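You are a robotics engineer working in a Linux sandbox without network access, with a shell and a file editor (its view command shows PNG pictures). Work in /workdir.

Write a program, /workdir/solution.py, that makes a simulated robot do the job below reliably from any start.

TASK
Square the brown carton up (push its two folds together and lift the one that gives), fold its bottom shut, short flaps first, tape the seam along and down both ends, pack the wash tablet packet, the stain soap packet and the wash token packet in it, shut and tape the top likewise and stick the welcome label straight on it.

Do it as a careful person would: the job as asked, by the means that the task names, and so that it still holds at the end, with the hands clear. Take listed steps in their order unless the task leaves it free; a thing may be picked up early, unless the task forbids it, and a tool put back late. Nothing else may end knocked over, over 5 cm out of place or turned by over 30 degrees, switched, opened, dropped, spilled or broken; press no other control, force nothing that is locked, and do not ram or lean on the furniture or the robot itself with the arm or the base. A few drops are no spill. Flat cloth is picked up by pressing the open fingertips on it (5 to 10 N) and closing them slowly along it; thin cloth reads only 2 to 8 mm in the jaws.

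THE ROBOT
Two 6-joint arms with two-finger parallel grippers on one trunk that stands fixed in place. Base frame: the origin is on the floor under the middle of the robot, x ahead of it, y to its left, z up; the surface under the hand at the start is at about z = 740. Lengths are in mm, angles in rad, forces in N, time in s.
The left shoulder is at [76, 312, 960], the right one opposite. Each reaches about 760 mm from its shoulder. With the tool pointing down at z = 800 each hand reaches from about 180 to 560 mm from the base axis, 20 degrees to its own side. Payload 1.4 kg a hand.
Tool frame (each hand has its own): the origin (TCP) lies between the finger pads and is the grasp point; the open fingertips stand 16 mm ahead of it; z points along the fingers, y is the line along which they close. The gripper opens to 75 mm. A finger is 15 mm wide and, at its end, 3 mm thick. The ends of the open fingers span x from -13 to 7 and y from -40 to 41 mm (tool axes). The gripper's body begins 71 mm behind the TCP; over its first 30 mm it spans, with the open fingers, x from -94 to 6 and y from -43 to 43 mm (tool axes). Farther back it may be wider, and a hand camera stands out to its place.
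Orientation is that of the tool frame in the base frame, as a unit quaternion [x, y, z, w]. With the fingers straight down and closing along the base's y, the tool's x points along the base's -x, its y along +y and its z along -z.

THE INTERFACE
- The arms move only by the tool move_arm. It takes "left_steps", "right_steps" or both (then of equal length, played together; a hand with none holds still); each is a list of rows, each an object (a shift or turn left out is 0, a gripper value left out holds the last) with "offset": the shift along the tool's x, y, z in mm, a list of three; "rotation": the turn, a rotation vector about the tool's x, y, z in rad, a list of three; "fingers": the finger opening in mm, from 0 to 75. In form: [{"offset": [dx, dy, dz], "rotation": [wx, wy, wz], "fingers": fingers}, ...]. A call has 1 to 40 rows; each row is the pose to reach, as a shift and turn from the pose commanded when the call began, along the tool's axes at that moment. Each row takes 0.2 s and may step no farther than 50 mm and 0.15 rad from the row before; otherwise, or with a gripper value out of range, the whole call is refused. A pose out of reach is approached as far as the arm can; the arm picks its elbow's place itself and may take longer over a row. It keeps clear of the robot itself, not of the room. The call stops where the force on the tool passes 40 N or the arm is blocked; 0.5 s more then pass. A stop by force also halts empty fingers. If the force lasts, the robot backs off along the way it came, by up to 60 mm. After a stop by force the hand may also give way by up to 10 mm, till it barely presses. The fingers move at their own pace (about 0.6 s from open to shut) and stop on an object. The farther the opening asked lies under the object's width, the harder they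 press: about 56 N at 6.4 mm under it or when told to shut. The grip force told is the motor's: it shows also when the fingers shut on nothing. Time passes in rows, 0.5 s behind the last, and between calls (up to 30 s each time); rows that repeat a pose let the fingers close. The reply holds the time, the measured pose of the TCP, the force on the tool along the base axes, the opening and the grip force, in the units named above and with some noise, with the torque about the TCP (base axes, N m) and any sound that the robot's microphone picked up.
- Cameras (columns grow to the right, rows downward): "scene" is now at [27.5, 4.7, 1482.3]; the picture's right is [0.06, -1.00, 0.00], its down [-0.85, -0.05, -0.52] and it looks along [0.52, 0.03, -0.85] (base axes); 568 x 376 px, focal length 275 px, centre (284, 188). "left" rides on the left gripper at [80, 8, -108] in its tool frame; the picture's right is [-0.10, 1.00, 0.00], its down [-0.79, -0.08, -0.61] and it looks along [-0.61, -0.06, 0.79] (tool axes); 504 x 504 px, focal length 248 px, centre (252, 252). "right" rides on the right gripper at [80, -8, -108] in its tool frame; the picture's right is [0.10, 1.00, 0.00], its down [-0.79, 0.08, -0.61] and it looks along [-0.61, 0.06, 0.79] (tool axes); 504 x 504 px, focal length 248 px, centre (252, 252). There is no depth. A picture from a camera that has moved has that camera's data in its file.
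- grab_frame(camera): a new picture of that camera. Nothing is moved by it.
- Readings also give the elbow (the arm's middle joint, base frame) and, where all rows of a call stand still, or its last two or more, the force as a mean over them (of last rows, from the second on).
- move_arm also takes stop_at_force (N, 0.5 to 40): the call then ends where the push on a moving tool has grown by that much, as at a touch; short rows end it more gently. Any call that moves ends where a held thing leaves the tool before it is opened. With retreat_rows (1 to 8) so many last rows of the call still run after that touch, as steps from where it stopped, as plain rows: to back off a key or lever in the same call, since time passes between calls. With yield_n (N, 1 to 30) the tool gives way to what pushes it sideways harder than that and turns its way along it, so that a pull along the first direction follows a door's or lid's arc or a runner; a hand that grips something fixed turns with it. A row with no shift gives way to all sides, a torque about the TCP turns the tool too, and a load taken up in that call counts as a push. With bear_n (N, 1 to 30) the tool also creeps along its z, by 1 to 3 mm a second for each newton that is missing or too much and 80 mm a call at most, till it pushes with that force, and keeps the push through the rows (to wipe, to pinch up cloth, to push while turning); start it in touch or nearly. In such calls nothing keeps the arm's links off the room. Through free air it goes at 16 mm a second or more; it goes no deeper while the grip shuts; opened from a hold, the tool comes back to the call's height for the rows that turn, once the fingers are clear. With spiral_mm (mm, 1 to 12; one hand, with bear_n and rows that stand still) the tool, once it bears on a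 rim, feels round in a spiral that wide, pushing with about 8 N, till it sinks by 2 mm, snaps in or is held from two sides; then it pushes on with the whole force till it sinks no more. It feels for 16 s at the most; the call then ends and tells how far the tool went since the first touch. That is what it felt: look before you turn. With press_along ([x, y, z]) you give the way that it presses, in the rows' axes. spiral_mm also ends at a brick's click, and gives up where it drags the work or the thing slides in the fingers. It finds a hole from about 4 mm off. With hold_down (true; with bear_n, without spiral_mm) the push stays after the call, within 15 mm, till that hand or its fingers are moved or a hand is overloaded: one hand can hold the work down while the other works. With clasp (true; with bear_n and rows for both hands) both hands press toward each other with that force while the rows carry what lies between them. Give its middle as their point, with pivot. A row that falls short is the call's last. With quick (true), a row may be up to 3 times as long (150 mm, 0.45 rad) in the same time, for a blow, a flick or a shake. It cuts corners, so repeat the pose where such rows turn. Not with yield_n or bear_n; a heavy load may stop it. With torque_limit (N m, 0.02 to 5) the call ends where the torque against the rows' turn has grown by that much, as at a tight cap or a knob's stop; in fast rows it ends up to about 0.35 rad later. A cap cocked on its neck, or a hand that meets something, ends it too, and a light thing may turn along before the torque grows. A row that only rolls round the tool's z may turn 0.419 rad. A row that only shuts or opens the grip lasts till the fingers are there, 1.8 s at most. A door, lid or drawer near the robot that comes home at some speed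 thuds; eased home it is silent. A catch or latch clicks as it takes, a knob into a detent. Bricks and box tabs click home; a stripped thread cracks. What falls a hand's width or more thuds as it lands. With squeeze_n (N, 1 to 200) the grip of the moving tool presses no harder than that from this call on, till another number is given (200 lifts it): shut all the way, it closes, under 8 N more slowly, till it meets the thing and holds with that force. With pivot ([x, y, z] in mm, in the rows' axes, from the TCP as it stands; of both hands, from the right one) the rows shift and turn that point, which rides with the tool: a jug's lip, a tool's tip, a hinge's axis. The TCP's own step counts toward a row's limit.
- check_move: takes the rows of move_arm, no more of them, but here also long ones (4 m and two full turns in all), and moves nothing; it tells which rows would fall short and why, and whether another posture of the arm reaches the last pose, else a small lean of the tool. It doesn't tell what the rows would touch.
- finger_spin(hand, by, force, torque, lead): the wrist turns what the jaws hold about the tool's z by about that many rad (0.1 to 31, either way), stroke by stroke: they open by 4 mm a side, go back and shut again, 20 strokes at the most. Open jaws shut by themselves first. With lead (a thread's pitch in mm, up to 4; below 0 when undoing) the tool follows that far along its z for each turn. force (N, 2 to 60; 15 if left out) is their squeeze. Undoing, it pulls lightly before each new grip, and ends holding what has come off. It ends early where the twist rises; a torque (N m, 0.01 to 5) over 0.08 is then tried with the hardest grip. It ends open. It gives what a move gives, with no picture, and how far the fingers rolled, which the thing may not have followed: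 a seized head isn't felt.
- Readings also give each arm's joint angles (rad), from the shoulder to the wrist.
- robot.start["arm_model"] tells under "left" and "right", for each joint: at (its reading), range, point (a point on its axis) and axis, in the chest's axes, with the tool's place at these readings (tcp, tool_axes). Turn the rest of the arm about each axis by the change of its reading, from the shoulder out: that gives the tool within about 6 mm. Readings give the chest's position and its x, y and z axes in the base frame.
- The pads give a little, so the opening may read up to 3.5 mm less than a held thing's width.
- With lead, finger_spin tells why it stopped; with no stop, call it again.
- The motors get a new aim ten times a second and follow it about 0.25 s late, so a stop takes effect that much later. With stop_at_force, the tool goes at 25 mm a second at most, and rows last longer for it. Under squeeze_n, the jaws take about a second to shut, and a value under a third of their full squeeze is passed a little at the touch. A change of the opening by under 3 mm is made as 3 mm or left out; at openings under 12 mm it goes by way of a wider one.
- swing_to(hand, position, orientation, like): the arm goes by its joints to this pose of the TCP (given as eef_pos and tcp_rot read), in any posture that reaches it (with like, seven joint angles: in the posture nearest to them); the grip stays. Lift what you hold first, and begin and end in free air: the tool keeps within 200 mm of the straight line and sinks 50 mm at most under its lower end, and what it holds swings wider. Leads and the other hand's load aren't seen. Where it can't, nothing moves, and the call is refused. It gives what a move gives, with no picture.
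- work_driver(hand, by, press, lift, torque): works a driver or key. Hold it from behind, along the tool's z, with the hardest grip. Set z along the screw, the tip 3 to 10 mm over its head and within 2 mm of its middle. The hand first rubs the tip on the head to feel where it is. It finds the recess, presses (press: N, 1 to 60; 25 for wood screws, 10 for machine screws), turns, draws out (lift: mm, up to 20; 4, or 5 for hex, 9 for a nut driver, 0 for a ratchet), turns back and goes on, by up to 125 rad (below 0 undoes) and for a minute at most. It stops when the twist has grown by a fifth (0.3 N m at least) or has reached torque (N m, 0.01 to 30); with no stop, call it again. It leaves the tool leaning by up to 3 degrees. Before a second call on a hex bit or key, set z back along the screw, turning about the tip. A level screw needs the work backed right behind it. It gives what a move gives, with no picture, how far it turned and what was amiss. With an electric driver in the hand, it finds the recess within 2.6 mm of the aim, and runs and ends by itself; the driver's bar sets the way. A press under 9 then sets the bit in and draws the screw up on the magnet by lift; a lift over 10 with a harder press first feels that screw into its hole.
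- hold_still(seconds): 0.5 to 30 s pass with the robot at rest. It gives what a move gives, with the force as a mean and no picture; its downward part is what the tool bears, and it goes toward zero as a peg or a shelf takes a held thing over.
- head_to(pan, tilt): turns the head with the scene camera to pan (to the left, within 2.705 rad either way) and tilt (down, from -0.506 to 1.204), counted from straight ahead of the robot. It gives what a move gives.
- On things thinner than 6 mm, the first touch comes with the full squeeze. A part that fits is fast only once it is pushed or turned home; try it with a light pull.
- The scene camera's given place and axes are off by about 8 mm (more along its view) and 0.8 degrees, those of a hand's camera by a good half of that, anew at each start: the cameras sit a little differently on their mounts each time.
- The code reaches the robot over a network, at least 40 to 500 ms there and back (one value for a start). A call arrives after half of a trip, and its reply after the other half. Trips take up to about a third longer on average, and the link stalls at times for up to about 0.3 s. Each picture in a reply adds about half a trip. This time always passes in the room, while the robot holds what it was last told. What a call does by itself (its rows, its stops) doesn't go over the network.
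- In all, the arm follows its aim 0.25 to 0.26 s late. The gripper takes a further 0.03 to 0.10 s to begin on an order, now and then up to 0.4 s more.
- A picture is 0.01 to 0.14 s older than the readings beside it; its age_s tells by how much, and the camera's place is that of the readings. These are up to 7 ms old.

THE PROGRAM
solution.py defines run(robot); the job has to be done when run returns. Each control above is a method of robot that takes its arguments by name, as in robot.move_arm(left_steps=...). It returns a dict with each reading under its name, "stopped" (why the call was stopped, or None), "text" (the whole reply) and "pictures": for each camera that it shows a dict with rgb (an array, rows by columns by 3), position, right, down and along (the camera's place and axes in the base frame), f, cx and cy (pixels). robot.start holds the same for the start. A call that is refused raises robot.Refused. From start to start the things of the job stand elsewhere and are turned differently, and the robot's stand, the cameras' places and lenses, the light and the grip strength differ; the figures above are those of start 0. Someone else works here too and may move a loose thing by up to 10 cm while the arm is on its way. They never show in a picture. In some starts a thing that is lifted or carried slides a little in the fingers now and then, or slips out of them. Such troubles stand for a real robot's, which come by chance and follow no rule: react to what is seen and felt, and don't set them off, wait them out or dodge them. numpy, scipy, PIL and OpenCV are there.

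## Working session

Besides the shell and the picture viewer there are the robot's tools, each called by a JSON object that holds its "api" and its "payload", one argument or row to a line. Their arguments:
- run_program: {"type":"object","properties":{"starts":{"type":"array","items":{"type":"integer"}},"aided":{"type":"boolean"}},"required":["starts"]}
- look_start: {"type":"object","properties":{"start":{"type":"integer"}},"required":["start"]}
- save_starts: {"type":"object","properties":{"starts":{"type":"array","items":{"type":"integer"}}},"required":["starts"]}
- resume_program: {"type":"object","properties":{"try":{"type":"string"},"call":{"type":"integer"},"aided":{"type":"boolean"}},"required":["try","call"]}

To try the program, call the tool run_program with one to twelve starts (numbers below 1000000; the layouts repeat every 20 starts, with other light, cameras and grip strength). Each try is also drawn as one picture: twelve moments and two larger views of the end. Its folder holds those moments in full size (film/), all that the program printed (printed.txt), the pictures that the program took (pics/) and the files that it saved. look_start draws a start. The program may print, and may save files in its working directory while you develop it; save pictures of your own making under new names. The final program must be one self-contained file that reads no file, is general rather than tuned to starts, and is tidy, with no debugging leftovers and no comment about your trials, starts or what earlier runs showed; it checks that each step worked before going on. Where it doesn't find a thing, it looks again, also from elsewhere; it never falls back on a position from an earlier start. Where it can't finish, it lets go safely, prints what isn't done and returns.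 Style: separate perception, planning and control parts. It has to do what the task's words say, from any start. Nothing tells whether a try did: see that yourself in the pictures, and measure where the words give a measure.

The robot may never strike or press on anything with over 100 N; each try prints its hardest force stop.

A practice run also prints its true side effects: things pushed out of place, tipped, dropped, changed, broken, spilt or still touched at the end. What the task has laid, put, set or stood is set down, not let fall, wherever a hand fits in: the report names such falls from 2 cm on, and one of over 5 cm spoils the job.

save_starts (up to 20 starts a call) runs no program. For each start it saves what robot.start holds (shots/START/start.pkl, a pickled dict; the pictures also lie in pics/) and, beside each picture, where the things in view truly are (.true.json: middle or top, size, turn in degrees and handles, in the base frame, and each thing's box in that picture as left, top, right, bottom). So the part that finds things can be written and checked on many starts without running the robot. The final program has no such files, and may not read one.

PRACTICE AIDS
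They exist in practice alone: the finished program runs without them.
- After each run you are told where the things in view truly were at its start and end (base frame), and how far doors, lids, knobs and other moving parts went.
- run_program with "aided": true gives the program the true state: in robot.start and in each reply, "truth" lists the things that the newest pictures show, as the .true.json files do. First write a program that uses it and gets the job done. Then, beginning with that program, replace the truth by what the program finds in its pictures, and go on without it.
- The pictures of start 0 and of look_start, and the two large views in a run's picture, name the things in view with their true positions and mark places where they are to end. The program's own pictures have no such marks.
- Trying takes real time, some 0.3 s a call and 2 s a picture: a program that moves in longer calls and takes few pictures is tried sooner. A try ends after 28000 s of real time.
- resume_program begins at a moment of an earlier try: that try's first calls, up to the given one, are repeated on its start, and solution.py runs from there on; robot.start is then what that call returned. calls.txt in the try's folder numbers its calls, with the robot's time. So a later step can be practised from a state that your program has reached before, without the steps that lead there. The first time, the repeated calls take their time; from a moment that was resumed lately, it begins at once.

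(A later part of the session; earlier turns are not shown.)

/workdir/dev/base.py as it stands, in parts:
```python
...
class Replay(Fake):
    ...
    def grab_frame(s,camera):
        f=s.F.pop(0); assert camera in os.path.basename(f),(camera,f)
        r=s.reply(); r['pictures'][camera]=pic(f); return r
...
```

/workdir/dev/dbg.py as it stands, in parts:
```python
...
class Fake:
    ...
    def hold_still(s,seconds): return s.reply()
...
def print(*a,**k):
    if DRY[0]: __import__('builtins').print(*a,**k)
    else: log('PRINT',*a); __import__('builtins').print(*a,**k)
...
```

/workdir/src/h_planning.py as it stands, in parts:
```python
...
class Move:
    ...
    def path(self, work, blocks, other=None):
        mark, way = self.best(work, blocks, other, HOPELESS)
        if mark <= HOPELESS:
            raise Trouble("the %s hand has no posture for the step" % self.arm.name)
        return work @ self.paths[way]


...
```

View /tmp/a.png

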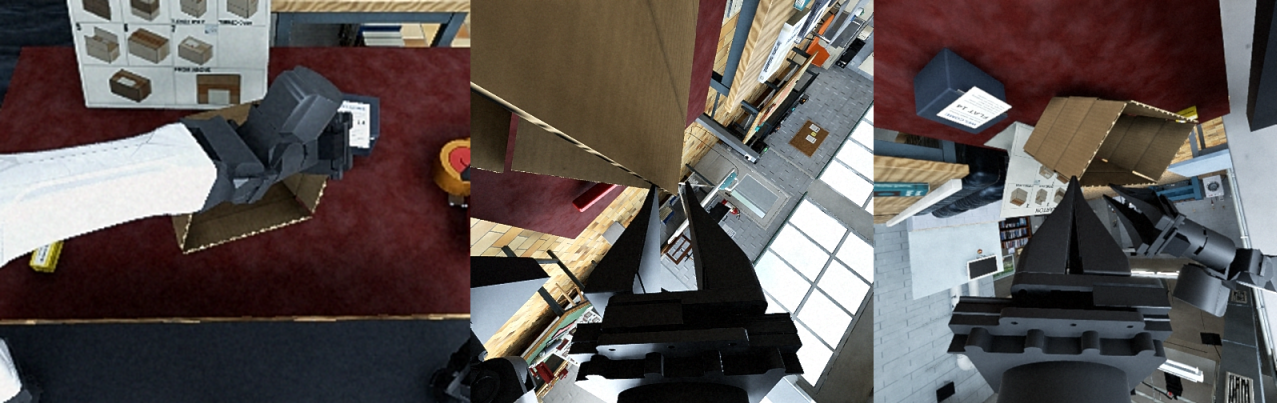

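```bash
cd /workdir/runs; for r in 116 119 121 123 136; do for d in ${r}_start*; do grep -H "Trouble" $d/printed.txt | uniq -c | sed 's/\/printed.txt:Trouble//' | cut -c1-190; done; done; cd ../dev; cat d.sh go.sh; cat dbg.py
```

```text
      1 116_start78 (stick the label on): a move ended early: stopped in row 9 (left hand): the force on the tool passed its limit at 40 N (the readings are from after the stop); the command
      1 116_start79 (turn the carton over): the left hand has no posture for the step.
      1 119_start100 (stick the label on): a move ended early: stopped in row 18 (left hand): the arm was blocked (hand on something outside); the commanded pose is now the measured one.
      1 119_start90 (tape the bottom): a move ended early: stopped in row 10 (right hand): the held thing left the tool; the commanded pose is now the measured one.
      1 119_start90 (stick the label on): a move ended early: stopped in row 5 (left hand): the force on the tool passed its limit at 40 N (the readings are from after the stop); the command
      1 119_start92 (square the carton up): a move ended early: right hand out of reach, approached as far as the arm can: row 1 (row 1: the arm would meet the robot's body; short by 6.0 mm 
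      1 119_start92 (pack the wash token packet): the wash token packet was missed.
      4 119_start92 (pack the wash token packet): too many indices for array: array is 1-dimensional, but 2 were indexed.
      1 119_start94 (make room): the wash token packet was missed.
      5 119_start94 (turn the carton over): the left hand has no posture for the step.
      1 119_start98 (pack the wash token packet): a move ended early: stopped in row 7 (left hand): the held thing left the tool; the commanded pose is now the measured one.
      5 119_start98 (stick the label on): the label is not on the carton.
      1 121_start104 (pack the stain soap packet): a move ended early: stopped in row 7 (left hand): the held thing left the tool; the commanded pose is now the measured one.
      1 121_start105 (stick the label on): a move ended early: stopped in row 23 (left hand): the force on the tool passed its limit at 40 N (the readings are from after the stop); the comma
      1 121_start110 (make room): the left hand has no posture for the step.
      3 121_start110 (stick the label on): the label is not on the carton.
      1 123_start114 (turn the carton over): a move ended early: right hand out of reach, approached as far as the arm can: row 2 (row 2: joint 5 at its end (1 is at the shoulder); short by 
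      1 123_start117 (stand the carton up): the carton did not stand up.
      1 123_start117 (pack the wash token packet): a move ended early: stopped in row 10 (left hand): the held thing left the tool; the commanded pose is now the measured one.
      4 123_start117 (pack the wash token packet): the wash token packet is not to be found.
      1 123_start120 (square the carton up): a move ended early: right hand out of reach, approached as far as the arm can: row 35 (row 35: the arm would meet the robot's body; short by 3.0 
      1 123_start122 (tape the bottom): a move ended early: stopped in row 11 (right hand): the arm was blocked; the commanded pose is now the measured one.
      1 123_start122 (tape the bottom): a move ended early: stopped in row 3 (right hand): the force on the tool passed its limit at 40 N (the readings are from after the stop); the commande
      2 123_start122 (tape the bottom): the carton gave way under the tape gun.
      1 123_start122 (tape the bottom): the carton does not stay where it is seen.
      1 123_start124 (pack the stain soap packet): the stain soap packet was missed.
      1 123_start124 (tape the top): the tape gun has slid in the fingers.
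      1 123_start125 (stick the label on): the label has stayed on its feeder.
      2 123_start125 (stick the label on): the fingers have caught the feeder.
      1 136_start127 (pack the wash token packet): the wash token packet was missed.
      1 136_start128 (pack the wash token packet): the wash token packet was missed.
      1 136_start129 (stand the carton up): the carton did not stand up.
      7 136_start129 (fold the bottom shut): the carton does not stay where it is seen.
      3 136_start132 (pack the stain soap packet): the stain soap packet was missed.
      1 136_start136 (pack the stain soap packet): a move ended early: stopped in row 7 (left hand): the held thing left the tool; the commanded pose is now the measured one.
      1 136_start136 (pack the stain soap packet): the stain soap packet was missed.
      1 136_start137 (make room): a move was refused: row 6 steps farther than a row can; nothing moved.
      1 136_start137 (stand the carton up): the carton did not stand up.
#!/bin/bash
# d.sh "steps" starts...: dry runs on two cores
S="$1"; shift; printf '%s\n' "$@" | OMP_NUM_THREADS=1 OPENBLAS_NUM_THREADS=1 xargs -P2 -I{} sh -c "python3 /workdir/dev/p4.py '$S' {} 2>&1 | tail -${N:-8} | paste -s | tr -s ' \t' ' ' | cut -c1-${W:-330}" | sort -k2 -n
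#!/bin/bash
# go.sh [number of steps] [experiment file]: development build
cd /workdir/dev; (cat extra.py $2; echo "STOP[0]=${1:-None}") > x0.py; ./mk.sh x0.py
# ---------------- development aids ----------------
import pickle,glob,sys,os,time
np.set_printoptions(precision=1,suppress=True,linewidth=220)
_LOG=[]; CALLS=[0]; STATE={}; DRY=[False]
def log(*a):
    if DRY[0] and a[0]=='  roll': return
    if not _LOG: _LOG.append(open('log.txt','w') if not DRY[0] else sys.stdout)
    _LOG[0].write(' '.join(str(x) for x in a)+'\n'); _LOG[0].flush()
_play=Control.play
def _logged(s,rows,fingers=None,**o):
    n=len(s.sounds); ok=_play(s,rows,fingers,**o)
    if not DRY[0] or os.environ.get('V'):
      for a in rows:
        log('   #%d t%.0f'%(CALLS[0],s.reply['time']),a.name[0],a.tip().round().astype(int),'lag',(a.tip()-place(rows[a][-1]@TIP)).round().astype(int),'F',np.round(s.reply[a.name+'_ft_force']).astype(int),'w',a.width,'m%.2f'%joint_margin(a.q),*[(k,v) for k,v in s.reply.items() if 'heard' in k or 'sound' in k])
      T,W,fl=carton_from_truth(s.robot.truth,STATE.get('W',2)); STATE['W']=W
      if T is not None:
        m='      box %s z%.0f tilt%.0f up%.0f W%.0f %s'%(xyy(T),T[2,3],np.degrees(np.arccos(min(1,np.abs(T[2,:3]).max()))),np.degrees(np.arccos(np.clip(T[2,2],-1,1))),W,flaps(fl))
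        if m!=STATE.get('m'): log(m)
        STATE['m']=m
    if s.halted: log('   HALT',s.halted,'gap %.0f'%ball_gap(s.left.balls(),s.right.balls()))
    if not DRY[0]:
      for a in rows:
        if a.holding and a.holding is not PEELED:
          P=true_things(s.robot.truth).get(a.holding); t=s.robot.truth.get(NAMES.get(a.holding.name,a.holding.name))
          if t: log('      held err',np.subtract(t['centre'],place(a.pose()@inv(a.grip))),'yaw',t['yaw'],'tilt',t.get('tilt'))
      for k,v in s.robot.truth.items():
        if 'strip' in k or ('tape' in k and 'gun' not in k):
          m='      T %s %s'%(k,{a:b for a,b in v.items() if a not in('name','box')})
          if m!=STATE.get(k): log(m)
          STATE[k]=m
    return ok
Control.play=_logged
def tdict(tr): return {t['name'].replace('brown carton ','').replace('brown ',''):t for t in tr}
class Spy:
    def __init__(s,robot): s._r=robot; s.start=robot.start; s.Refused=robot.Refused; s.truth={}; s.known={}; s.recent={}; s.take(robot.start)
    def fresh(s): return s.recent
    def take(s,r): s.truth=tdict(r.get('truth',[])); s.known.update(s.truth); s.last=r
    def __getattr__(s,n):
        f=getattr(s._r,n)
        def g(**k):
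            r=f(**k); CALLS[0]+=1; s.take(r)
            if n=='grab_frame':
                if getattr(s,'moved',1) and k['camera']=='scene': s.recent={}; s.moved=0
                s.recent.update(s.truth)
            else: s.moved=1
            return r
        return g
def carton_from_truth(t,Wd=90):
    for n,k in(('left wall',0),('right wall',0),('back wall',1)):
        if n in t: Wd=180-t[n]['now'] if k else t[n]['now']; break
    fl={n:v['now'] for n,v in t.items() if 'flap' in n}
    c,s=75*np.cos(np.radians(Wd)),75*np.sin(np.radians(Wd)); K=np.array([[-110-c,s,0],[110-c,s,0],[110+c,-s,0],[-110+c,-s,0]]); a_=[];b_=[]
    for i,w in enumerate(['front','right','back','left']):
        a,b=K[i],K[(i+1)%4]; n=np.cross(EZ,unit(b-a)); m=(a+b)/2+1.5*n; h=46.7 if i%2 else 50.7
        k='carton' if i==0 else w+' wall'
        if k in t: a_.append(m); b_.append(t[k]['centre'])
        for e,en in((1,'top'),(-1,'bottom')):
            k=f'{w} {en} flap'
            if k in t:
                an=np.radians(fl[k]); pv=m+e*h*EZ; a_+=[pv,pv+38.2*(e*EZ*np.cos(an)-n*np.sin(an))]; b_+=[t[k]['pivot'],t[k]['centre']]
    if len(a_)<4: return None,Wd,fl
    a_=np.array(a_);b_=np.array(b_); R=Rotation.align_vectors(b_-b_.mean(0),a_-a_.mean(0))[0].as_matrix(); T=shift(b_.mean(0)-R@a_.mean(0)); T[:3,:3]=R
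    return T,Wd,fl
def true_pose(v): return flat_pose(*v['centre'],v['yaw']*DEG)
class Fake:
    """kinematic stand-in for dry runs"""
    class Refused(Exception): pass
    def __init__(s,start):
        s.A={h:Arm(h) for h in('left','right')}; s.P={h:s.A[h].pose(np.delete(start[h+'_joint angles'],2)) for h in s.A}; s.w={h:start[h+'_width'] for h in s.A}; s.t=0; s.start=start; s.pics=start['pictures']
        s.M={h:inv(s.P[h])@told_pose(s.pics[h]) for h in s.A}
    def reply(s):
        r=dict(time=s.t,stopped=None,text='',pictures={'scene':s.pics['scene']})
        for h in s.A:
            C=s.P[h]@s.M[h]; r['pictures'][h]=dict(s.pics[h],position=place(C),right=C[:3,0],down=C[:3,1],along=C[:3,2])
            r.update({h+'_eef_pos':place(s.P[h]),h+'_tcp_rot':Rotation.from_matrix(s.P[h][:3,:3]).as_quat(),h+'_width':s.w[h],h+'_ft_force':np.zeros(3),h+'_finger_force':0})
        return r
    def move_arm(s,**k):
        for h in s.A:
            rows=k.get(h+'_steps')
            if not rows: continue
            P=np.array([s.P[h]]+[s.P[h]@shift(r['offset'])@turn(r['rotation'],1.) for r in rows]); d,a=gap_between(P[:-1],P[1:])
            assert d.max()<=50 and a.max()<=.15,(d.max(),a.max())
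            m=s.A[h].margin(P[1:])
            if m.min()<-.03: log('   !! margin',h,m.min().round(2),s.A[h].joints(P[1:])[m.argmin()].round(2).tolist(),sys._getframe(5).f_code.co_name,sys._getframe(5).f_lineno)
            s.P[h]=P[-1]; s.w[h]=rows[-1].get('fingers',s.w[h]); n=len(rows)
        s.t+=.2*n+.6; return s.reply()
    def swing_to(s,hand,position,orientation,like):
        s.P[hand]=shift(position); s.P[hand][:3,:3]=Rotation.from_quat(orientation).as_matrix(); return s.reply()
    def grab_frame(s,camera): return s.reply()
    def hold_still(s,seconds): return s.reply()
    def head_to(s,**k): return s.reply()
def shot(st): return pickle.load(open(f'/workdir/shots/{st}/start.pkl','rb'))
NAMES={'label':'welcome label','tape gun':'red tape gun'}
def true_things(t):
    P={}
    for th in PACKETS+[LABEL,GUN]:
        n=NAMES.get(th.name,th.name)
        if n in t: P[th]=true_pose(t[n])
    if 'leaflet' in t: P[LEAFLET]=moved_to(true_pose(t['leaflet'])@turn(EZ,np.pi/2),carry(true_pose(t['leaflet']),[0,-97,-133]))
    return P
def perr(a,b,per=2*np.pi): return np.r_[(place(a)-place(b))[:2],wrap(yaw_of(a)-yaw_of(b),per)/DEG]
def xyy(T): return np.r_[place(T)[:2],yaw_of(T)/DEG].round().astype(int)
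def flaps(fl): return ' '.join('%s=%.0f'%(''.join(w[0] for w in n.split()[:2]).upper(),a) for n,a in sorted(fl.items()) if abs(a)>1.5)
_update=Eyes.update; _find=find
def find(*a,**k):
    r=_find(*a,**k); STATE['mark']=r[2] if r else 0; return r
def _upd(s,thing,views,*a):
    ok=_update(s,thing,views,*a); t=s.control.robot.fresh(); P=s.scene.poses.get(thing); out=['SEE #%d'%CALLS[0],thing.name,'%.2f'%STATE['mark'],xyy(P) if ok else 'LOST']
    if thing is s.carton:
        out.append((thing.shape/DEG).round().astype(int)); T,W,fl=carton_from_truth(t,thing.shape[0]/DEG)
        if T is not None: out+=['err',perr(P,T,np.pi) if ok else xyy(T),'z%.0f'%T[2,3],'W%.0f'%W,flaps(fl)]
    elif thing in true_things(t) and ok: out+=['err',perr(P,true_things(t)[thing],thing.period)]
    log(*out); return ok
Eyes.update=_upd
GLOBALS=dict(TABLETS=TABLETS,SOAP=SOAP,TOKENS=TOKENS,LEAFLET=LEAFLET,LABEL=LABEL,GUN=GUN,PEELED=PEELED); CLASSES={k:v for k,v in globals().items() if isinstance(v,type)}
class Pk(pickle.Pickler):
    def persistent_id(s,o):
        if isinstance(o,Spy): return 'robot'
        if isinstance(o,type) and CLASSES.get(o.__name__) is o: return 'c:'+o.__name__
        for k,v in GLOBALS.items():
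            if o is v: return k
def load_job(f,robot):
    class Up(pickle.Unpickler):
        def persistent_load(s,k): return robot if k=='robot' else CLASSES[k[2:]] if k[:2]=='c:' else GLOBALS[k]
    return Up(open(f,'rb')).load()
def save_job(job,name):
    if DRY[0]: return
    job.control.reply={k:v for k,v in job.control.reply.items() if k not in('pictures','arm_model')}
    Pk(open('ck_%s_%d.pkl'%(name,CALLS[0]),'wb')).dump((job,CALLS[0],job.control.robot.known)); log('CK',name,CALLS[0])
def begin(robot):
    """a new job, or the one saved at the moment that is resumed"""
    robot=Spy(robot); r=robot.start
    if r['time']<1: return Job(robot),None
    st=os.getcwd().split('_')[-1]
    C=[]
    for f in sorted(glob.glob('/workdir/runs/*_%s/ck_*.pkl'%st),key=os.path.getmtime)[::-1][:120]:
        try: job,n,known=load_job(f,robot)
        except Exception as e: continue
        p=job.control.reply; d=sum(np.linalg.norm(np.subtract(p[k],r[k])) for k in('left_eef_pos','right_eef_pos'))
        C.append((round(abs(p['time']-r['time'])/1.5)+round(d/1.5),len(C),f,p['time'],d))
    log('time',r['time'],[(c[0],c[3],round(c[4],1)) for c in sorted(C)[:3]])
    f=min(C)[2]; job,n,known=load_job(f,robot); CALLS[0]=n; robot.known={**known,**robot.known}; log('RESUMED',f); job.control.note(r)
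    return job,os.path.basename(f)[3:].rsplit('_',1)[0]
def print(*a,**k):
    if DRY[0]: __import__('builtins').print(*a,**k)
    else: log('PRINT',*a); __import__('builtins').print(*a,**k)
def _stepped(name,ck):
    f=getattr(Job,name)
    def g(s,*a):
        if not DRY[0]: log('STEP',name,*[getattr(x,'name','') for x in a])
        r=f(s,*a)
        if ck: checkpoint(s,name)
        return r
    setattr(Job,name,g)
def checkpoint(job,name):
    if not DRY[0]: job.control.note(job.control.robot.hold_still(seconds=.5)); v=job.eyes.views; job.eyes.views=[]; save_job(job,name); job.eyes.views=v
for n in 'slide_flat true_up fold_short_flaps fold_long_flap fetch_gun turn_by_flap shift_shut peel_label'.split(): _stepped(n,1)
for n in 'slide lift_fold tip_up clasp park drag_packet carry_low hold_flaps_down lay_strip put_back lower_in lay_label smooth_label recover'.split(): _stepped(n,0)
_gg=Eyes.gauge_grip
def _g(s,arm):
    g=arm.grip; _gg(s,arm); e=inv(g)@arm.grip
    if not DRY[0]: log('GRIP',place(e),'%.1f'%(rotvec(e)[1]/DEG),'tilt %.1f'%(np.arccos((arm.pose()@inv(arm.grip))[2,2])/DEG),'true',s.control.robot.recent.get('red tape gun',{}).get('tilt'))
Eyes.gauge_grip=_g
_ts=Eyes.tell_stance
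def _t2(s,j):
    _ts(s,j)
    if not DRY[0]:
        T=carton_from_truth(s.control.robot.fresh())[0]; log('STANCE',s.carton.stance,(s.carton.shape/DEG).round(),xyy(s.scene.poses[s.carton]),T is not None and (place(T),T[2,2].round(2)))
Eyes.tell_stance=_t2
_roll=Stroke.roll
def _r(s,along,up,slope,push=(0,0),**k):
    n=len(s.control.sounds)
    try: _roll(s,along,up,slope,push,**k)
    finally: log('  roll',s.at(),np.round((along,up,slope)),push,s.control.sounds[n:])
Stroke.roll=_r
_T=Trouble.__init__
def _ti(s,*a):
    import traceback
    _T(s,*a)
    if not DRY[0] or os.environ.get('V'): log('RAISE',*a,' < '.join('%s:%d'%(f.name,f.lineno) for f in traceback.extract_stack()[-2::-1] if f.name not in('g','_logged','_upd','_r'))[:150])
Trouble.__init__=_ti
STOP=[None]; AFTER={}
def run(robot):
    job,done=begin(robot); steps=job.steps(); job.eyes.views=[]
    job.n=getattr(job,'n',0)
    while job.n<len(steps):
        name=steps[job.n][0]; log('==== STEP',name,'#%d'%CALLS[0]); t0=time.process_time()
        def step(f=steps[job.n][1]):
            try: f()
            except Trouble: raise
            except Exception as e:
                import traceback; log('FAIL',name,''.join(traceback.format_exception(e)[-6:])); raise
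        try:
            if not job.attempt(name,step): break
            if name in AFTER: AFTER[name](job)
        except Exception as e:
            import traceback; log('FAIL',name,''.join(traceback.format_exception(e)[-6:])); return
        job.n+=1; checkpoint(job,'%d-%s'%(job.n,name.split()[0])); log('   cpu %.0f'%(time.process_time()-t0))
        if job.n==STOP[0]: return
    job.withdraw(); print('Not done: '+steps[job.n][0] if job.n<len(steps) else 'Done.')
    job.control.view(); log('FINAL',{k:(v['centre'],v.get('yaw')) for k,v in job.control.robot.truth.items() if 'label' in k or 'packet' in k or 'gun' in k or k=='carton'})
_ng=Eyes.note_grip
def _n(s,arm):
    _ng(s,arm)
    if not DRY[0]: log('BIAS',place(s.grip_bias),rotvec(s.grip_bias)/DEG)
Eyes.note_grip=_n
```

```bash
cd /workdir/src; sed -n 1,112p i_moves.py; cat j_stations.py
```

```text
# ======================================================================================================================
# Planning: the hands' paths in each step
#
# They are given in a frame of the work whose x points away from the robot and whose z points up.
# ======================================================================================================================

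PACKING_DEPTH = 17.0
ACROSS = turn(EZ, np.pi / 2)        # that frame, from the frame of a carton whose seam runs from left to right


def grid(*axes):
    """All combinations of some lists of numbers, as one column (ways x 1) for each list."""
    return [column.reshape(-1, 1) for column in np.meshgrid(*[np.asarray(a, float) for a in axes], indexing="ij")]


def flat_grid(*axes):
    """The same combinations, as one plain array for each list."""
    return [column[:, 0] for column in grid(*axes)]


def reaching(arm, x, y, z, lean=0.0, pitch=0.0, roll=0.0):
    """Tool poses with the fingertips at x, z and y toward the hand's own side.

    The hand leans out to that side and back toward the robot, and rolls about its fingers; angles are in degrees.
    """
    return (shift(x, arm.side * np.asarray(y), z) @ turn(EY, -np.asarray(pitch) * DEG)
            @ turn(EX, -arm.side * np.asarray(lean) * DEG) @ DOWN @ turn(EZ, arm.side * np.asarray(roll) * DEG)
            @ inv(TIP))


def hovering(paths, first=60.0, last=None):
    """Paths that begin, and may end, some way above."""
    ends = [shift(0, 0, last) @ paths[..., -1:, :, :]] if last else []
    return np.concatenate([shift(0, 0, first) @ paths[..., :1, :, :], paths] + ends, -3)


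def packet_grips(packet, tilts, leans=(0,), alongs=(0,), depth=22.0):
    """Ways of holding a packet by its long sides, in its own frame, and their costs."""
    tilt, lean, along, flip = flat_grid(tilts, leans, alongs, [0, 180])
    tips = shift(along, 0, packet.size[2] / 2 - depth) @ turn(EY, -tilt * DEG) @ turn(EX, lean * DEG)
    return turn(EZ, flip * DEG) @ tips @ DOWN @ inv(TIP), np.abs(tilt - tilts[0]) / 150 + np.abs(lean) / 40


def gun_grip(slant, backward):
    """The tool in the gun's frame. Only a hand that holds the gun backward can lead it through the stroke."""
    return frame([-50, -16, -6], np.array([np.sin(slant * DEG), 0, -np.cos(slant * DEG)]), EX if backward else -EX)


def carrying_move(arm, thing, route):
    """Take a packet or the gun and carry it just above the table along a route."""
    if thing is GUN:
        slants = np.array([15, 0, 30, 45, -15])
        grips, cost = np.array([gun_grip(slant, False) for slant in slants]), np.abs(slants - 10) / 150
    else:
        grips, cost = packet_grips(thing, [0, -15, 15, -30, 30, -45, 45], [0, -10, 10])
    return Move(arm, hovering(route @ grips[:, None], 60, 60), cost, thing.opening, room=10)


def picking_move(arm, packet):
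    """Take a packet from straight above, high up, so that the fingers find room beside the others in the carton."""
    grips, cost = packet_grips(packet, [0], depth=PACKING_DEPTH)
    return Move(arm, hovering(grips[:, None], 70), cost, packet.opening, room=10)


def packing_move(arm, packet):
    """Lower a packet into the carton, whose seam runs from left to right.

    The hand fits only in the middle, and the short flaps will sweep the ends. So the first packet is pushed to the near
    wall afterwards, the second goes beyond it with the hand leaning, and the small one goes on the second.
    """
    x, under, pitch = {TABLETS: (0, 0, 0), SOAP: (27, 0, 15), TOKENS: (22, SOAP.size[2], 9)}[packet]
    low = FLOOR + under + packet.size[2] - PACKING_DEPTH + packet.width / 2 * np.sin(pitch * DEG)
    early = grid([0, 10, 20])[0] * [1, 0.3, 0, 0]
    z = np.array([LONG_HINGE + FLAP + 32, LONG_HINGE + 10, low + 30, low])
    paths = reaching(arm, x * np.array([0.7, 0.7, 0.9, 1]), 0, z, early, pitch + early / 2, 90)
    return Move(arm, paths, early[:, 0] / 100, packet.width + 9).within(ACROSS)


def stowing_move(arm):
    """Push the first packet, with shut fingers, from the middle of the carton to its near wall."""
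    above = TABLETS.size[2] + 14
    x, z, pitch = np.array([[0, above, 0], [48, above, 15], [48, 17, 15], [-14, 17, 4], [0, 22, 4]]).T
    return Move(arm, reaching(arm, x, 0, FLOOR + z, 0, pitch, 90)[None]).within(ACROSS)


def dragging_move(arm, packet, route):
    """Press on a packet that is too far to grip, near its trailing edge lest it tip, and draw it along a route."""
    back = unit(place(route[0]) - place(route[-1]))
    edge = np.min((packet.size[:2] / 2 - 5) / (np.abs(back @ route[0][:3, :2]) + 1e-6))
    hands, tilts = orientations(-EZ, 70 * DEG)
    spots = shift(place(route) + np.array([edge, edge / 2, 0])[:, None, None, None] * back + packet.size[2] / 2 * EZ)
    return Move(arm, hovering(spots @ hands[:, None] @ inv(TIP), 40, 40), tilts / 2 + [[0], [0.8], [1.1]], room=8)


def sliding_moves(arms, carton, route):
    """Both hands press on the flat or shut carton, far apart, and slide it along a route; several pairs of moves."""
    if carton.flat():
        places, rim, height = [(150, 0), (140, 85), (140, -85), (0, 100), (70, 100), (-70, 100)], (165, 108), 10
    else:
        places, rim, height = [(90, 55), (90, -55), (45, 58), (-45, 58)], (100, 65), ON_BOTTOM + LONG_HINGE + 2
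    pairs, middle = [], inv(route[len(route) // 2])
    for spot, back in itertools.product(places, (0, 50, -50)):
        spots = np.array([spot + (0,), np.negative(spot + (0,))]) - back * middle[:3, 0] + height * EZ
        spots = spots[np.argsort(-spots @ middle[:3, 1])]
        if (np.abs(spots[:, :2]) < rim).all() and (spots[0] - spots[1]) @ middle[:3, 1] > 1.4 * rim[1]:
            pitch, lean = grid([-5, 10, 25, 40], [0, 15, 30] if carton.flat() else [15, 30])
            pairs.append([Move(arm, hovering(shift(carry(route, spot)) @ reaching(arm, 0, 0, 0, lean, pitch), 50, 50),
                               (np.abs(pitch - 5) + lean)[:, 0] / 200 + (170 - np.linalg.norm(spots[0] - spots[1]) / 2) / 100)
                          for arm, spot in zip(arms, spots)])
    return pairs


class Stations:
    """The places on the table where the steps are best done, by reach and by the room between the other things."""

    def __init__(self, scene, arms, carton):
        self.table, self.arms = scene.table, arms
        self.fixed = scene.blocks(PACKETS + [carton, "table"])
        self.taken = []                 # balls of the carton and the hands in the planned steps
        self.lengthwise, self.crosswise = {}, {}
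        for stance in ("on flaps", "on bottom"):
            box = Carton(stance, 90)
            moves = closing_moves(arms)
            self.lengthwise[stance] = self.choose(box, np.arange(-45, -4, 5), [m.within(box.middle()) for m in moves], flat_pose(390, 30, 0, -0.3))
            moves = crosswise_moves(arms, stance)
            self.crosswise[stance] = self.choose(box, [-90, -80, -100], [m.within(box.middle()) for m in moves],
                                                 moved_to(inv(ACROSS), place(self.lengthwise[stance])))
        beside = moved_to(inv(ACROSS), place(self.crosswise["on flaps"]) - (SHORT / 2) * EY)
        tube, shut = Carton("lying", 76), Carton("on flaps", 90, 90)
        tipping = tipped(tube, shift(-55, 0, 0), shift(-55, 0, 0))
        opening = squaring_moves(arms) + [tipping_move(arms[0], tube, tipping)]
        self.flat = self.choose(carton, [-90, -80, -100, -70, -110], opening, beside, overhang=35)
        self.taken += [carry_balls(self.flat @ pose, tube.balls()) for pose in tipping]
        flip = Clasp(shut, HERE, HERE, np.pi)
        self.flipping = self.choose(shut, [0, -10, 10], [flip.holding_move(arm) for arm in arms], moved_to(HERE, place(self.lengthwise["on flaps"])))
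        self.taken.append(carry_balls(self.flipping, flip.swept))
        route = slide_route(carton, scene.poses[carton], self.flat, self.fixed, self.table)
        taken = np.concatenate(self.taken + [carry_balls(route, carton.balls()).reshape(-1, 4)])
        taken = taken[taken[:, 2] - taken[:, 3] < TABLE + 90]
        self.taken = taken[np.unique(taken // 8, axis=0, return_index=True)[1]]

    def choose(self, thing, yaws, moves, near, overhang=8):
        mark, spot = carton_spot(thing, yaws, moves, near, self.table, self.fixed, overhang=overhang)
        if mark <= HOPELESS:
            raise Trouble("there is no place on the table for one of the steps")
        self.taken.append(carry_balls(spot, bounds(thing).balls(40)))
        self.taken += [move.balls(move.path(spot, self.fixed)) for move in moves]
        return spot


def bounds(thing):
    centres = thing.balls()[:, :3]
    return Block(shift((centres.min(0) + centres.max(0)) / 2), np.ptp(centres, axis=0))


def carton_spot(carton, yaws, moves, near, table, blocks, taken=None, overhang=8):
    """Mark and pose of the best place for doing some moves on the carton, not far from another place."""
    x, y, yaw = flat_grid(np.arange(290, 500, 12), np.arange(-120, 200, 15), yaws)
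    spots, hull = flat_pose(x, y, carton.level, yaw * DEG), bounds(carton)
    spots = spots[inside(table, carry(spots, hull.corners())).min(1) > -overhang]
    cost = (-crowding(clearance(carry_balls(spots, hull.balls(40)), blocks, taken), 30) + np.abs(wrap(yaw_of(spots) - yaw_of(near), np.pi)) / 3
            + np.linalg.norm((place(spots) - place(near))[:, :2], axis=1) / 800)
    mark, best = best_station(spots, cost, moves, blocks)
    return mark, spots[best]


def label_spot(arms, box, roll, blocks):
    """Mark and pose of that place for the label where both hands have most room, given the carton's middle."""
    laying, pinning = laying_move(arms[1], roll), pinning_move(arms[0])

    def mark(spot):
        ease, way = laying.best(spot, blocks, None, HOPELESS)
        if ease <= HOPELESS:
            return ease
        return min(ease, pinning.best(spot, blocks, letting_go(arms[1], spot @ laying.paths[way]), HOPELESS)[0])

    marks = [mark(spot) for spot in box @ LABEL_SPOTS]
    return max(marks), box @ LABEL_SPOTS[np.argmax(marks)]


def labelling_spot(arms, carton, scene):
    """Where the shut carton is to stand for its label, clear of the hand at the feeder, and the roll of that hand."""
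    arm, label, blocks, plans = arms[1], scene.poses[LABEL], scene.blocks([carton, "table"]), [(HOPELESS, 0, None)]
    for roll in ROLLS:
        peeling, laying = peeling_move(arm, roll), laying_move(arm, roll)
        mark, way = peeling.best(label, scene.blocks([LABEL, carton, "table"]), None, HOPELESS)
        anywhere = Move(arm, carton.middle() @ LABEL_SPOTS[:, None, None] @ laying.paths, laying.cost, 12, room=laying.room)
        for yaw in (0, 15, 30, 45, 60, -75, -90, -105):
            ease, spot = carton_spot(carton, [yaw], [anywhere], scene.poses[carton], scene.table, blocks, peeling.balls(label @ peeling.paths[way]))
            both = (3 * min(mark, ease) + ease) / 4
            if both > max(plans, key=lambda plan: plan[0])[0]:
                room = min(label_spot(arms, box, roll, blocks)[0] for box in spot @ turn(EZ, np.array([-0.1, 0.1])) @ carton.middle())
                plans.append((both + min(room + 0.2, 0), roll, spot))
    _, roll, spot = max(plans, key=lambda plan: plan[0])
    if spot is None:
        raise Trouble("there is no place for labelling the carton")
    return spot, roll


def regrip_spot(arm, scene, taken, getting_there):
    """Where to lay the gun, turned round, so that the hand can take it in the grip for taping."""
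    now = scene.poses[GUN]
    x, y, yaw = flat_grid(np.arange(220, 520, 25), np.arange(-600, -200, 25), np.arange(-165, 166, 15))
    spots = flat_pose(x, y, GUN.level, yaw_of(now) + yaw * DEG)
    on_table = inside(scene.table, carry(spots, GUN.hull()[:, :3])).min(1) > 15
    spots = spots[on_table & (wielding_move(arm).ease(spots)[1][:, 0] > 0)]
    others = scene.blocks([GUN, "table"] + [thing for thing in scene.poses if isinstance(thing, Carton)])
    midway = blend(now, spots[:, None], [0.25, 0.5, 0.75])
    gaps = np.minimum(clearance(carry_balls(spots, GUN.hull()), others, taken), 10 + clearance(carry_balls(midway, GUN.hull()), others).min(1))
    distance, angle = gap_between(now, spots)
    moves = [wielding_move(arm), carrying_move(arm, GUN, HERE[None]).also_at(now, others)]
    mark, best = best_station(spots, -crowding(gaps, 35) + distance / 700 + angle / 8, moves, others, getting_there)
    if mark <= HOPELESS:
        raise Trouble("there is no place to turn the tape gun round")
    return spots[best]


def parking_spot(arm, packet, scene, stations, getting_there):
    """The nearest place where a packet is out of the way and easy to take; None if it cannot be carried to any."""
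    now = scene.poses[packet]
    x, y, yaw = flat_grid(np.arange(200, 560, 20), np.arange(140, 600, 20), np.arange(-75, 91, 15))
    spots = flat_pose(x, y, packet.level, yaw_of(now) + yaw * DEG)
    spots = np.r_[now[None], spots[inside(scene.table, place(spots)) > 65]]
    hull, others = Block(np.eye(4), packet.size).balls(50), scene.blocks([packet, "table"])
    gaps = clearance(carry_balls(spots, hull), others, stations.taken)
    distance, angle = gap_between(now, spots)
    cost = -crowding(gaps, 35) + 0.45 * (distance > 0) + distance / 700 + angle / 5
    moves = [picking_move(arm, packet), carrying_move(arm, packet, HERE[None]).also_at(now, others)]
    carton = bounds(Carton("on bottom", 90)).grown(15).carried(stations.crosswise["on bottom"])
    mark, best = best_station(spots, cost, moves, others + [carton], getting_there)
    return spots[best] if mark > HOPELESS else None


def dragging_route(arm, packet, scene):
    """The straight way along which a packet that cannot be gripped is best drawn to where it can, or nearer."""
    now, others = scene.poses[packet], scene.blocks([packet, "table"])
    dx, dy = flat_grid(np.arange(-150, 151, 15), np.arange(-150, 151, 15))
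    spots = (shift(dx, dy, 0) @ now)[np.hypot(dx, dy) > 30]
    spots = spots[inside(scene.table, place(spots)) > 50]
    routes = np.array([blend(now, spot, np.linspace(0, 1, 7)) for spot in spots])
    gaps = clearance(carry_balls(routes[:, 2:], Block(np.eye(4), packet.size).balls(30)), others).min(1)
    tipping = np.abs(unit(place(spots) - place(now)) @ now[:3, 1]) * packet.size[2] / packet.size[1]
    cost = gap_between(now, spots)[0] / 300 + np.maximum(tipping - 0.6, 0) - crowding(gaps, 12)
    mark, best = best_station(spots, cost, [carrying_move(arm, packet, HERE[None])], others)
    return routes[best if mark > HOPELESS else np.argmin(cost + gap_between(arm.base, spots)[0] / 100)]
```

```bash
cd /workdir/dev; cat > miss.py <<'E'
import cv2,glob,sys,os,numpy as np,re
# the hand camera's pictures during packing
R=[]
for run in sys.argv[1:]:
    d='/workdir/runs/'+run
    F=sorted(glob.glob(d+'/pics/*.png'),key=lambda s:int(os.path.basename(s).split('_')[0]))
    calls=[int(l.split()[0]) for l in open(d+'/calls.txt') if 'grab_frame' in l]; F=F[-len(calls):]
    kind=''.join(os.path.basename(f).split('_')[1][0] for f in F)
    gaps=[i+1 for i in range(len(calls)-1) if calls[i+1]-calls[i]>45]
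    print(run,gaps,' '.join('%s%d'%(k,c) for k,c,i in zip(kind,calls,range(999)) if gaps[0]<=i<gaps[-1] and k!='r'))
E
python3 miss.py 136_start127 136_start128 136_start132 136_start136
```

```text
136_start127 [100, 188] s376 s380 l381 s383 s384 l385 s389 l390 s399 l400 s404 l405 s419 l420 s422 s424 s436 l437 s440 l441 s447 l448 s460 l461 s462 s464 l465 s471 l472 s481 l482 s483 s485 l486 s494 s497 l498 s500 s502 l503 s511 l512 s520 l521 s522 s525 l526 s544 l545 s548 l549 s560 l561 s565 l566 s587 l588 s593 l595 s614 l615 s617 s619 s627 l628 s635 l636 s639
136_start128 [92, 187] s349 s353 l354 s356 s357 l358 s362 l363 s373 l374 s378 l379 s383 l384 s399 l400 s402 s404 s416 l417 s420 l421 s428 l429 s439 l440 s441 s443 l444 s450 l451 s458 l459 s460 s462 l463 s471 s474 l475 s477 s479 l480 s490 l491 s493 l494 s501 l502 s511 l512 s513 s516 l517 s533 l534 s537 l538 s549 l550 s554 l555 s576 l577 s582 l584 s601 l602 s604 s606 s614 l615 s622 l623 s626
136_start132 [98, 216] s368 s372 l373 s375 s376 l377 s381 l382 s392 l393 s397 l398 s407 l408 s412 l413 s423 l424 s428 l429 s443 l444 s446 s448 l449 s458 l459 s462 l463 s469 l470 s480 l481 s482 s484 l485 s493 s496 l497 s499 s501 l502 s504 l505 s515 s518 l519 s521 s523 l524 s526 l527 s537 s540 l541 s543 s545 l546 s554 l555 s563 l564 s565 s567 l568 s574 l575 s583 l584 s585 s588 l589 s608 l609 s612 l613 s623 l624 s628 l629 s650 l651 s655 l657 s675 l676 s678 s680 s688 l689 s695 l696 s699
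136_start136 [92, 189] s350 s354 l355 s357 s358 l359 s363 l364 s373 l374 s378 l379 s393 l394 s396 s398 s410 l411 s414 l415 s421 l422 s434 l435 s436 s438 l439 s447 s450 l451 s453 s455 l456 s465 s468 l469 s471 s473 l474 s480 l481 s488 l489 s490 s492 l493 s495 l496 s502 l503 s512 l513 s514 s517 l518 s535 l536 s539 l540 s550 l551 s555 l556 s575 l576 s581 l583 s602 l603 s605 s607 s615 l616 s623 l624 s627
```

```bash
cd /workdir/dev; cat pv.py; python3 pv.py 136_start127:486 136_start127:503 136_start127:521 136_start128:463 136_start128:494 136_start128:512 136_start132:485 136_start132:505 136_start132:527 136_start132:546 136_start136:456 136_start136:474
```

```text
import cv2,glob,sys,os,numpy as np
def picat(run,call):
    d='/workdir/runs/'+run
    F=sorted(glob.glob(d+'/pics/*.png'),key=lambda s:int(os.path.basename(s).split('_')[0]))
    calls=[int(l.split()[0]) for l in open(d+'/calls.txt') if 'grab_frame' in l]; calls=calls[-len(F):]
    return dict(zip(calls,F[-len(calls):]))[call]
if __name__=='__main__':
    I=[]
    for a in sys.argv[1:]:
        r,c=a.split(':'); I.append(cv2.imread(picat(r,int(c))))
    h=max(i.shape[0] for i in I); w=max(i.shape[1] for i in I); I=[np.pad(i,((0,h-i.shape[0]),(0,w-i.shape[1]),(0,0))) for i in I]
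    n=min(3,len(I)) if len(I)!=4 else 2; I+=[I[0]*0]*(-len(I)%n)
    cv2.imwrite('/tmp/a.png',np.vstack([np.hstack(I[i:i+n]) for i in range(0,len(I),n)]))
```

View /tmp/a.png

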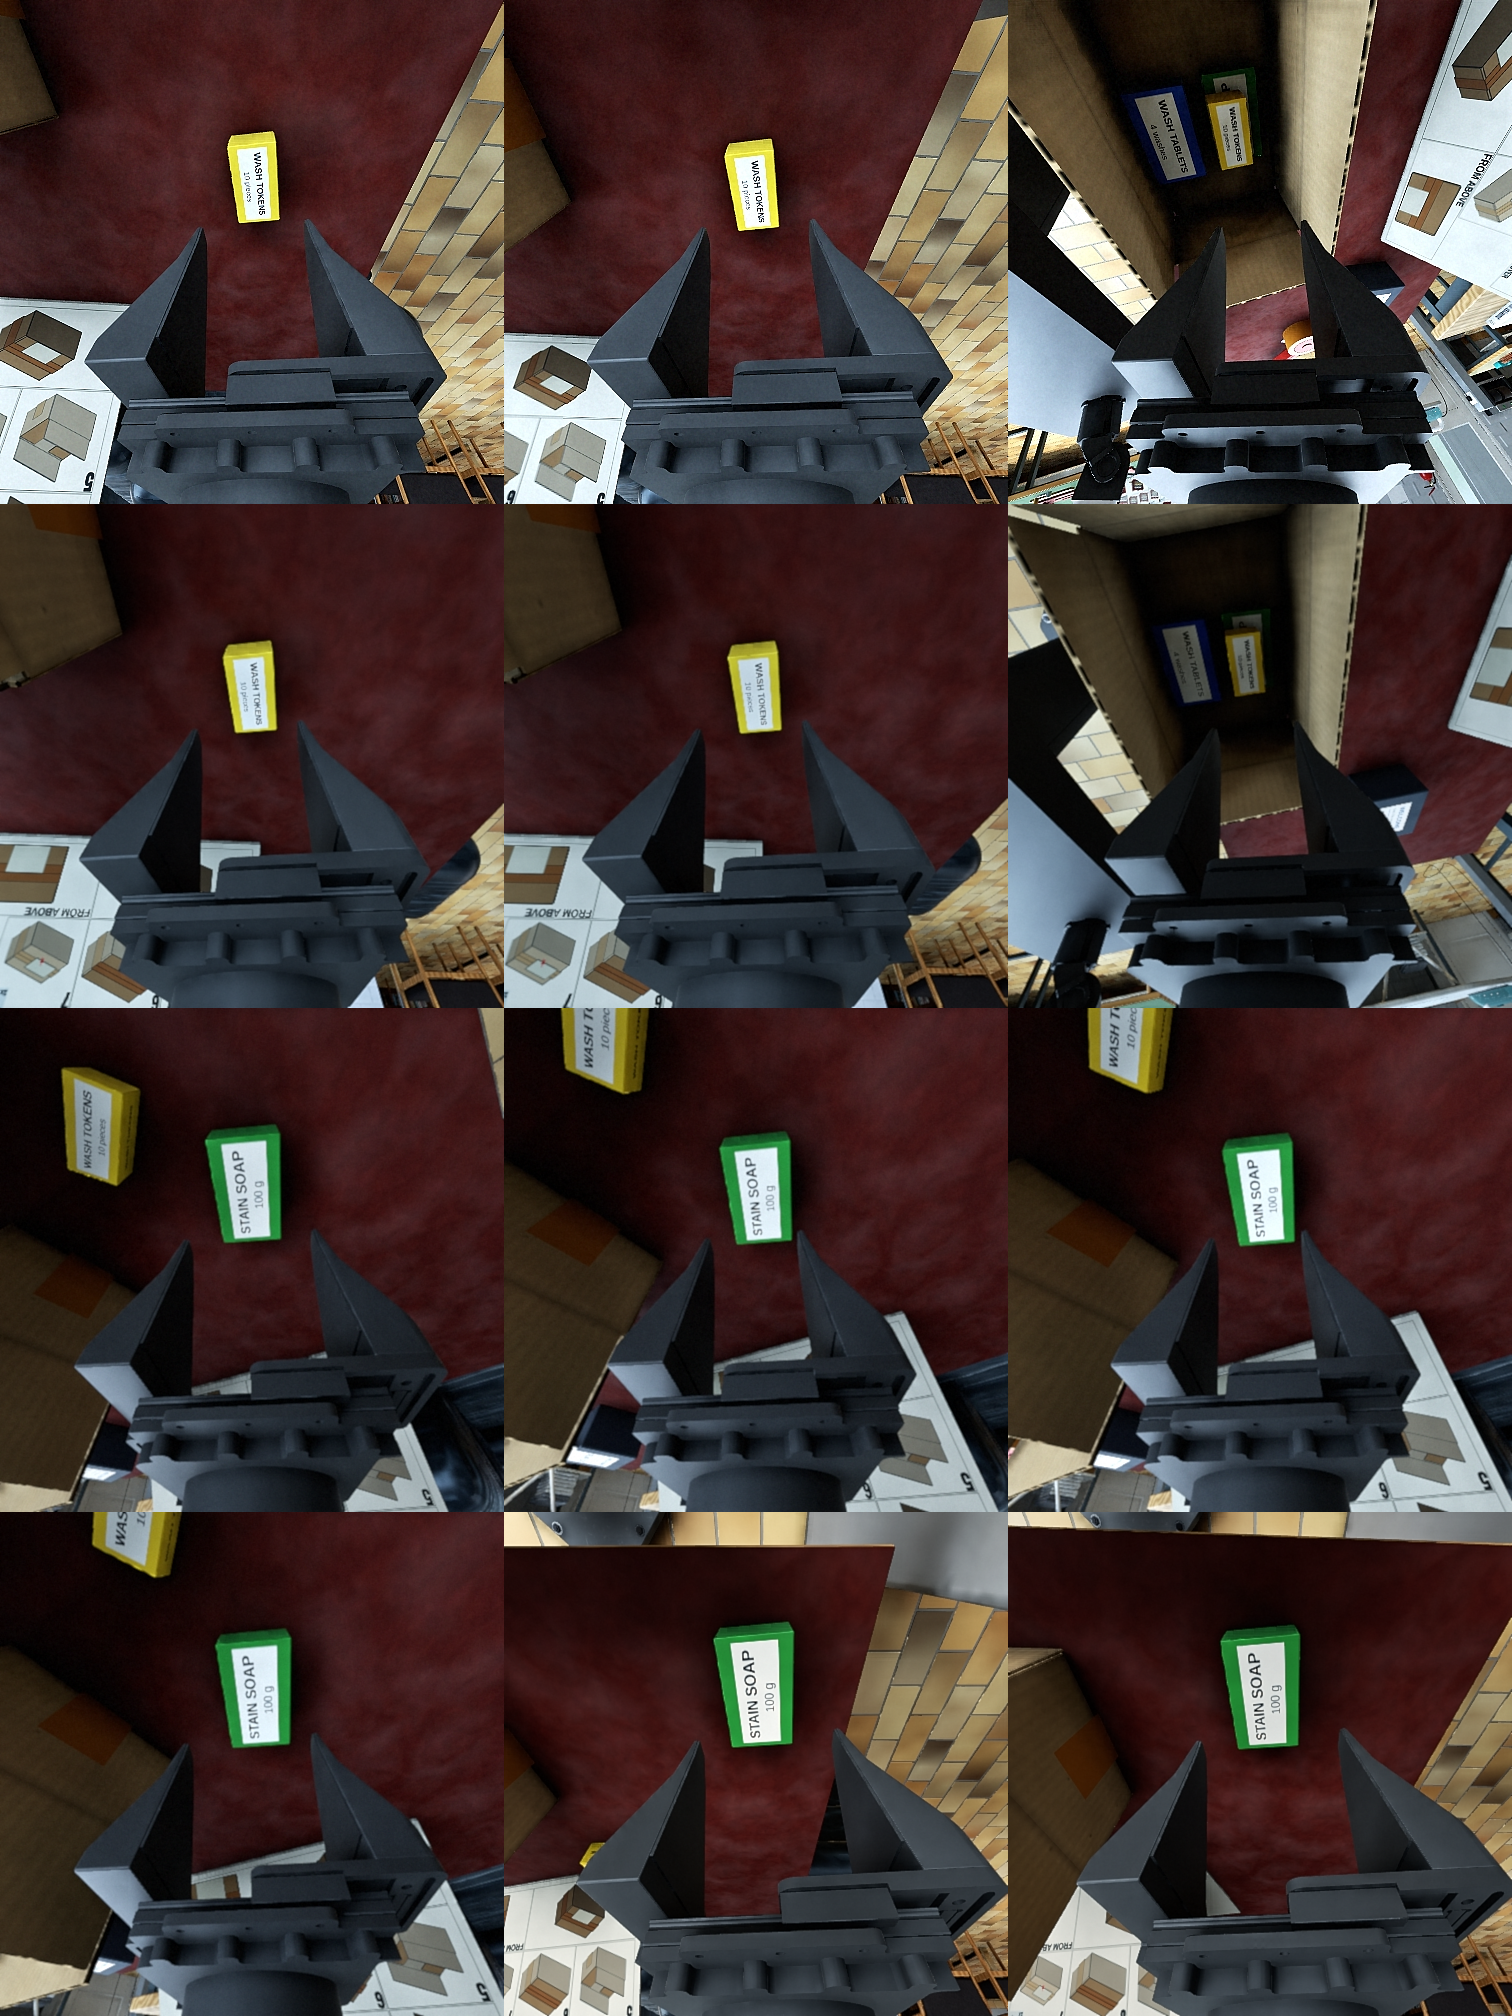

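```bash
cd /workdir/runs; sed -n 486,495p 136_start127/calls.txt; echo; sed -n 503,511p 136_start127/calls.txt; echo; sed -n 463,472p 136_start128/calls.txt; echo; sed -n 485,494p 136_start132/calls.txt; echo; sed -n 456,466p 136_start136/calls.txt; cd /workdir; cat > solution.py <<'E'
def run(robot):
    for k in ('left_eef_pos','left_width','left_finger_force','left_ft_force','stopped'):
        print(k, robot.start.get(k))
    print(robot.start['text'][:600])
    for c in ('scene','left','right'):
        robot.grab_frame(camera=c)
    r=robot.hold_still(seconds=1.0)
    print(r['left_width'], r['left_finger_force'])
E
```

```text
486 893.2 s grab_frame
487 895.9 s move_arm
488 896.9 s move_arm
489 901.0 s move_arm
490 902.5 s move_arm
491 904.4 s move_arm
492 907.0 s move_arm
493 909.7 s move_arm
494 909.9 s grab_frame
495 912.8 s move_arm

503 921.7 s grab_frame
504 924.3 s move_arm
505 925.3 s move_arm
506 926.3 s move_arm
507 927.3 s move_arm
508 929.9 s move_arm
509 932.1 s move_arm
510 936.7 s move_arm
511 937.0 s grab_frame

463 709.4 s grab_frame
464 711.7 s move_arm
465 712.5 s move_arm
466 716.4 s move_arm
467 717.6 s move_arm
468 719.3 s move_arm
469 721.7 s move_arm
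470 724.1 s move_arm
471 724.1 s grab_frame
472 726.6 s move_arm

485 740.2 s grab_frame
486 742.6 s move_arm
487 743.3 s move_arm
488 748.5 s move_arm
489 749.6 s move_arm
490 751.3 s move_arm
491 753.7 s move_arm
492 756.1 s move_arm
493 756.1 s grab_frame
494 758.7 s move_arm

456 718.8 s grab_frame
457 721.2 s move_arm
458 721.9 s move_arm
459 722.7 s move_arm
460 727.7 s move_arm
461 728.9 s move_arm
462 730.6 s move_arm
463 733.0 s move_arm
464 735.2 s move_arm
465 735.2 s grab_frame
466 737.7 s move_arm
```

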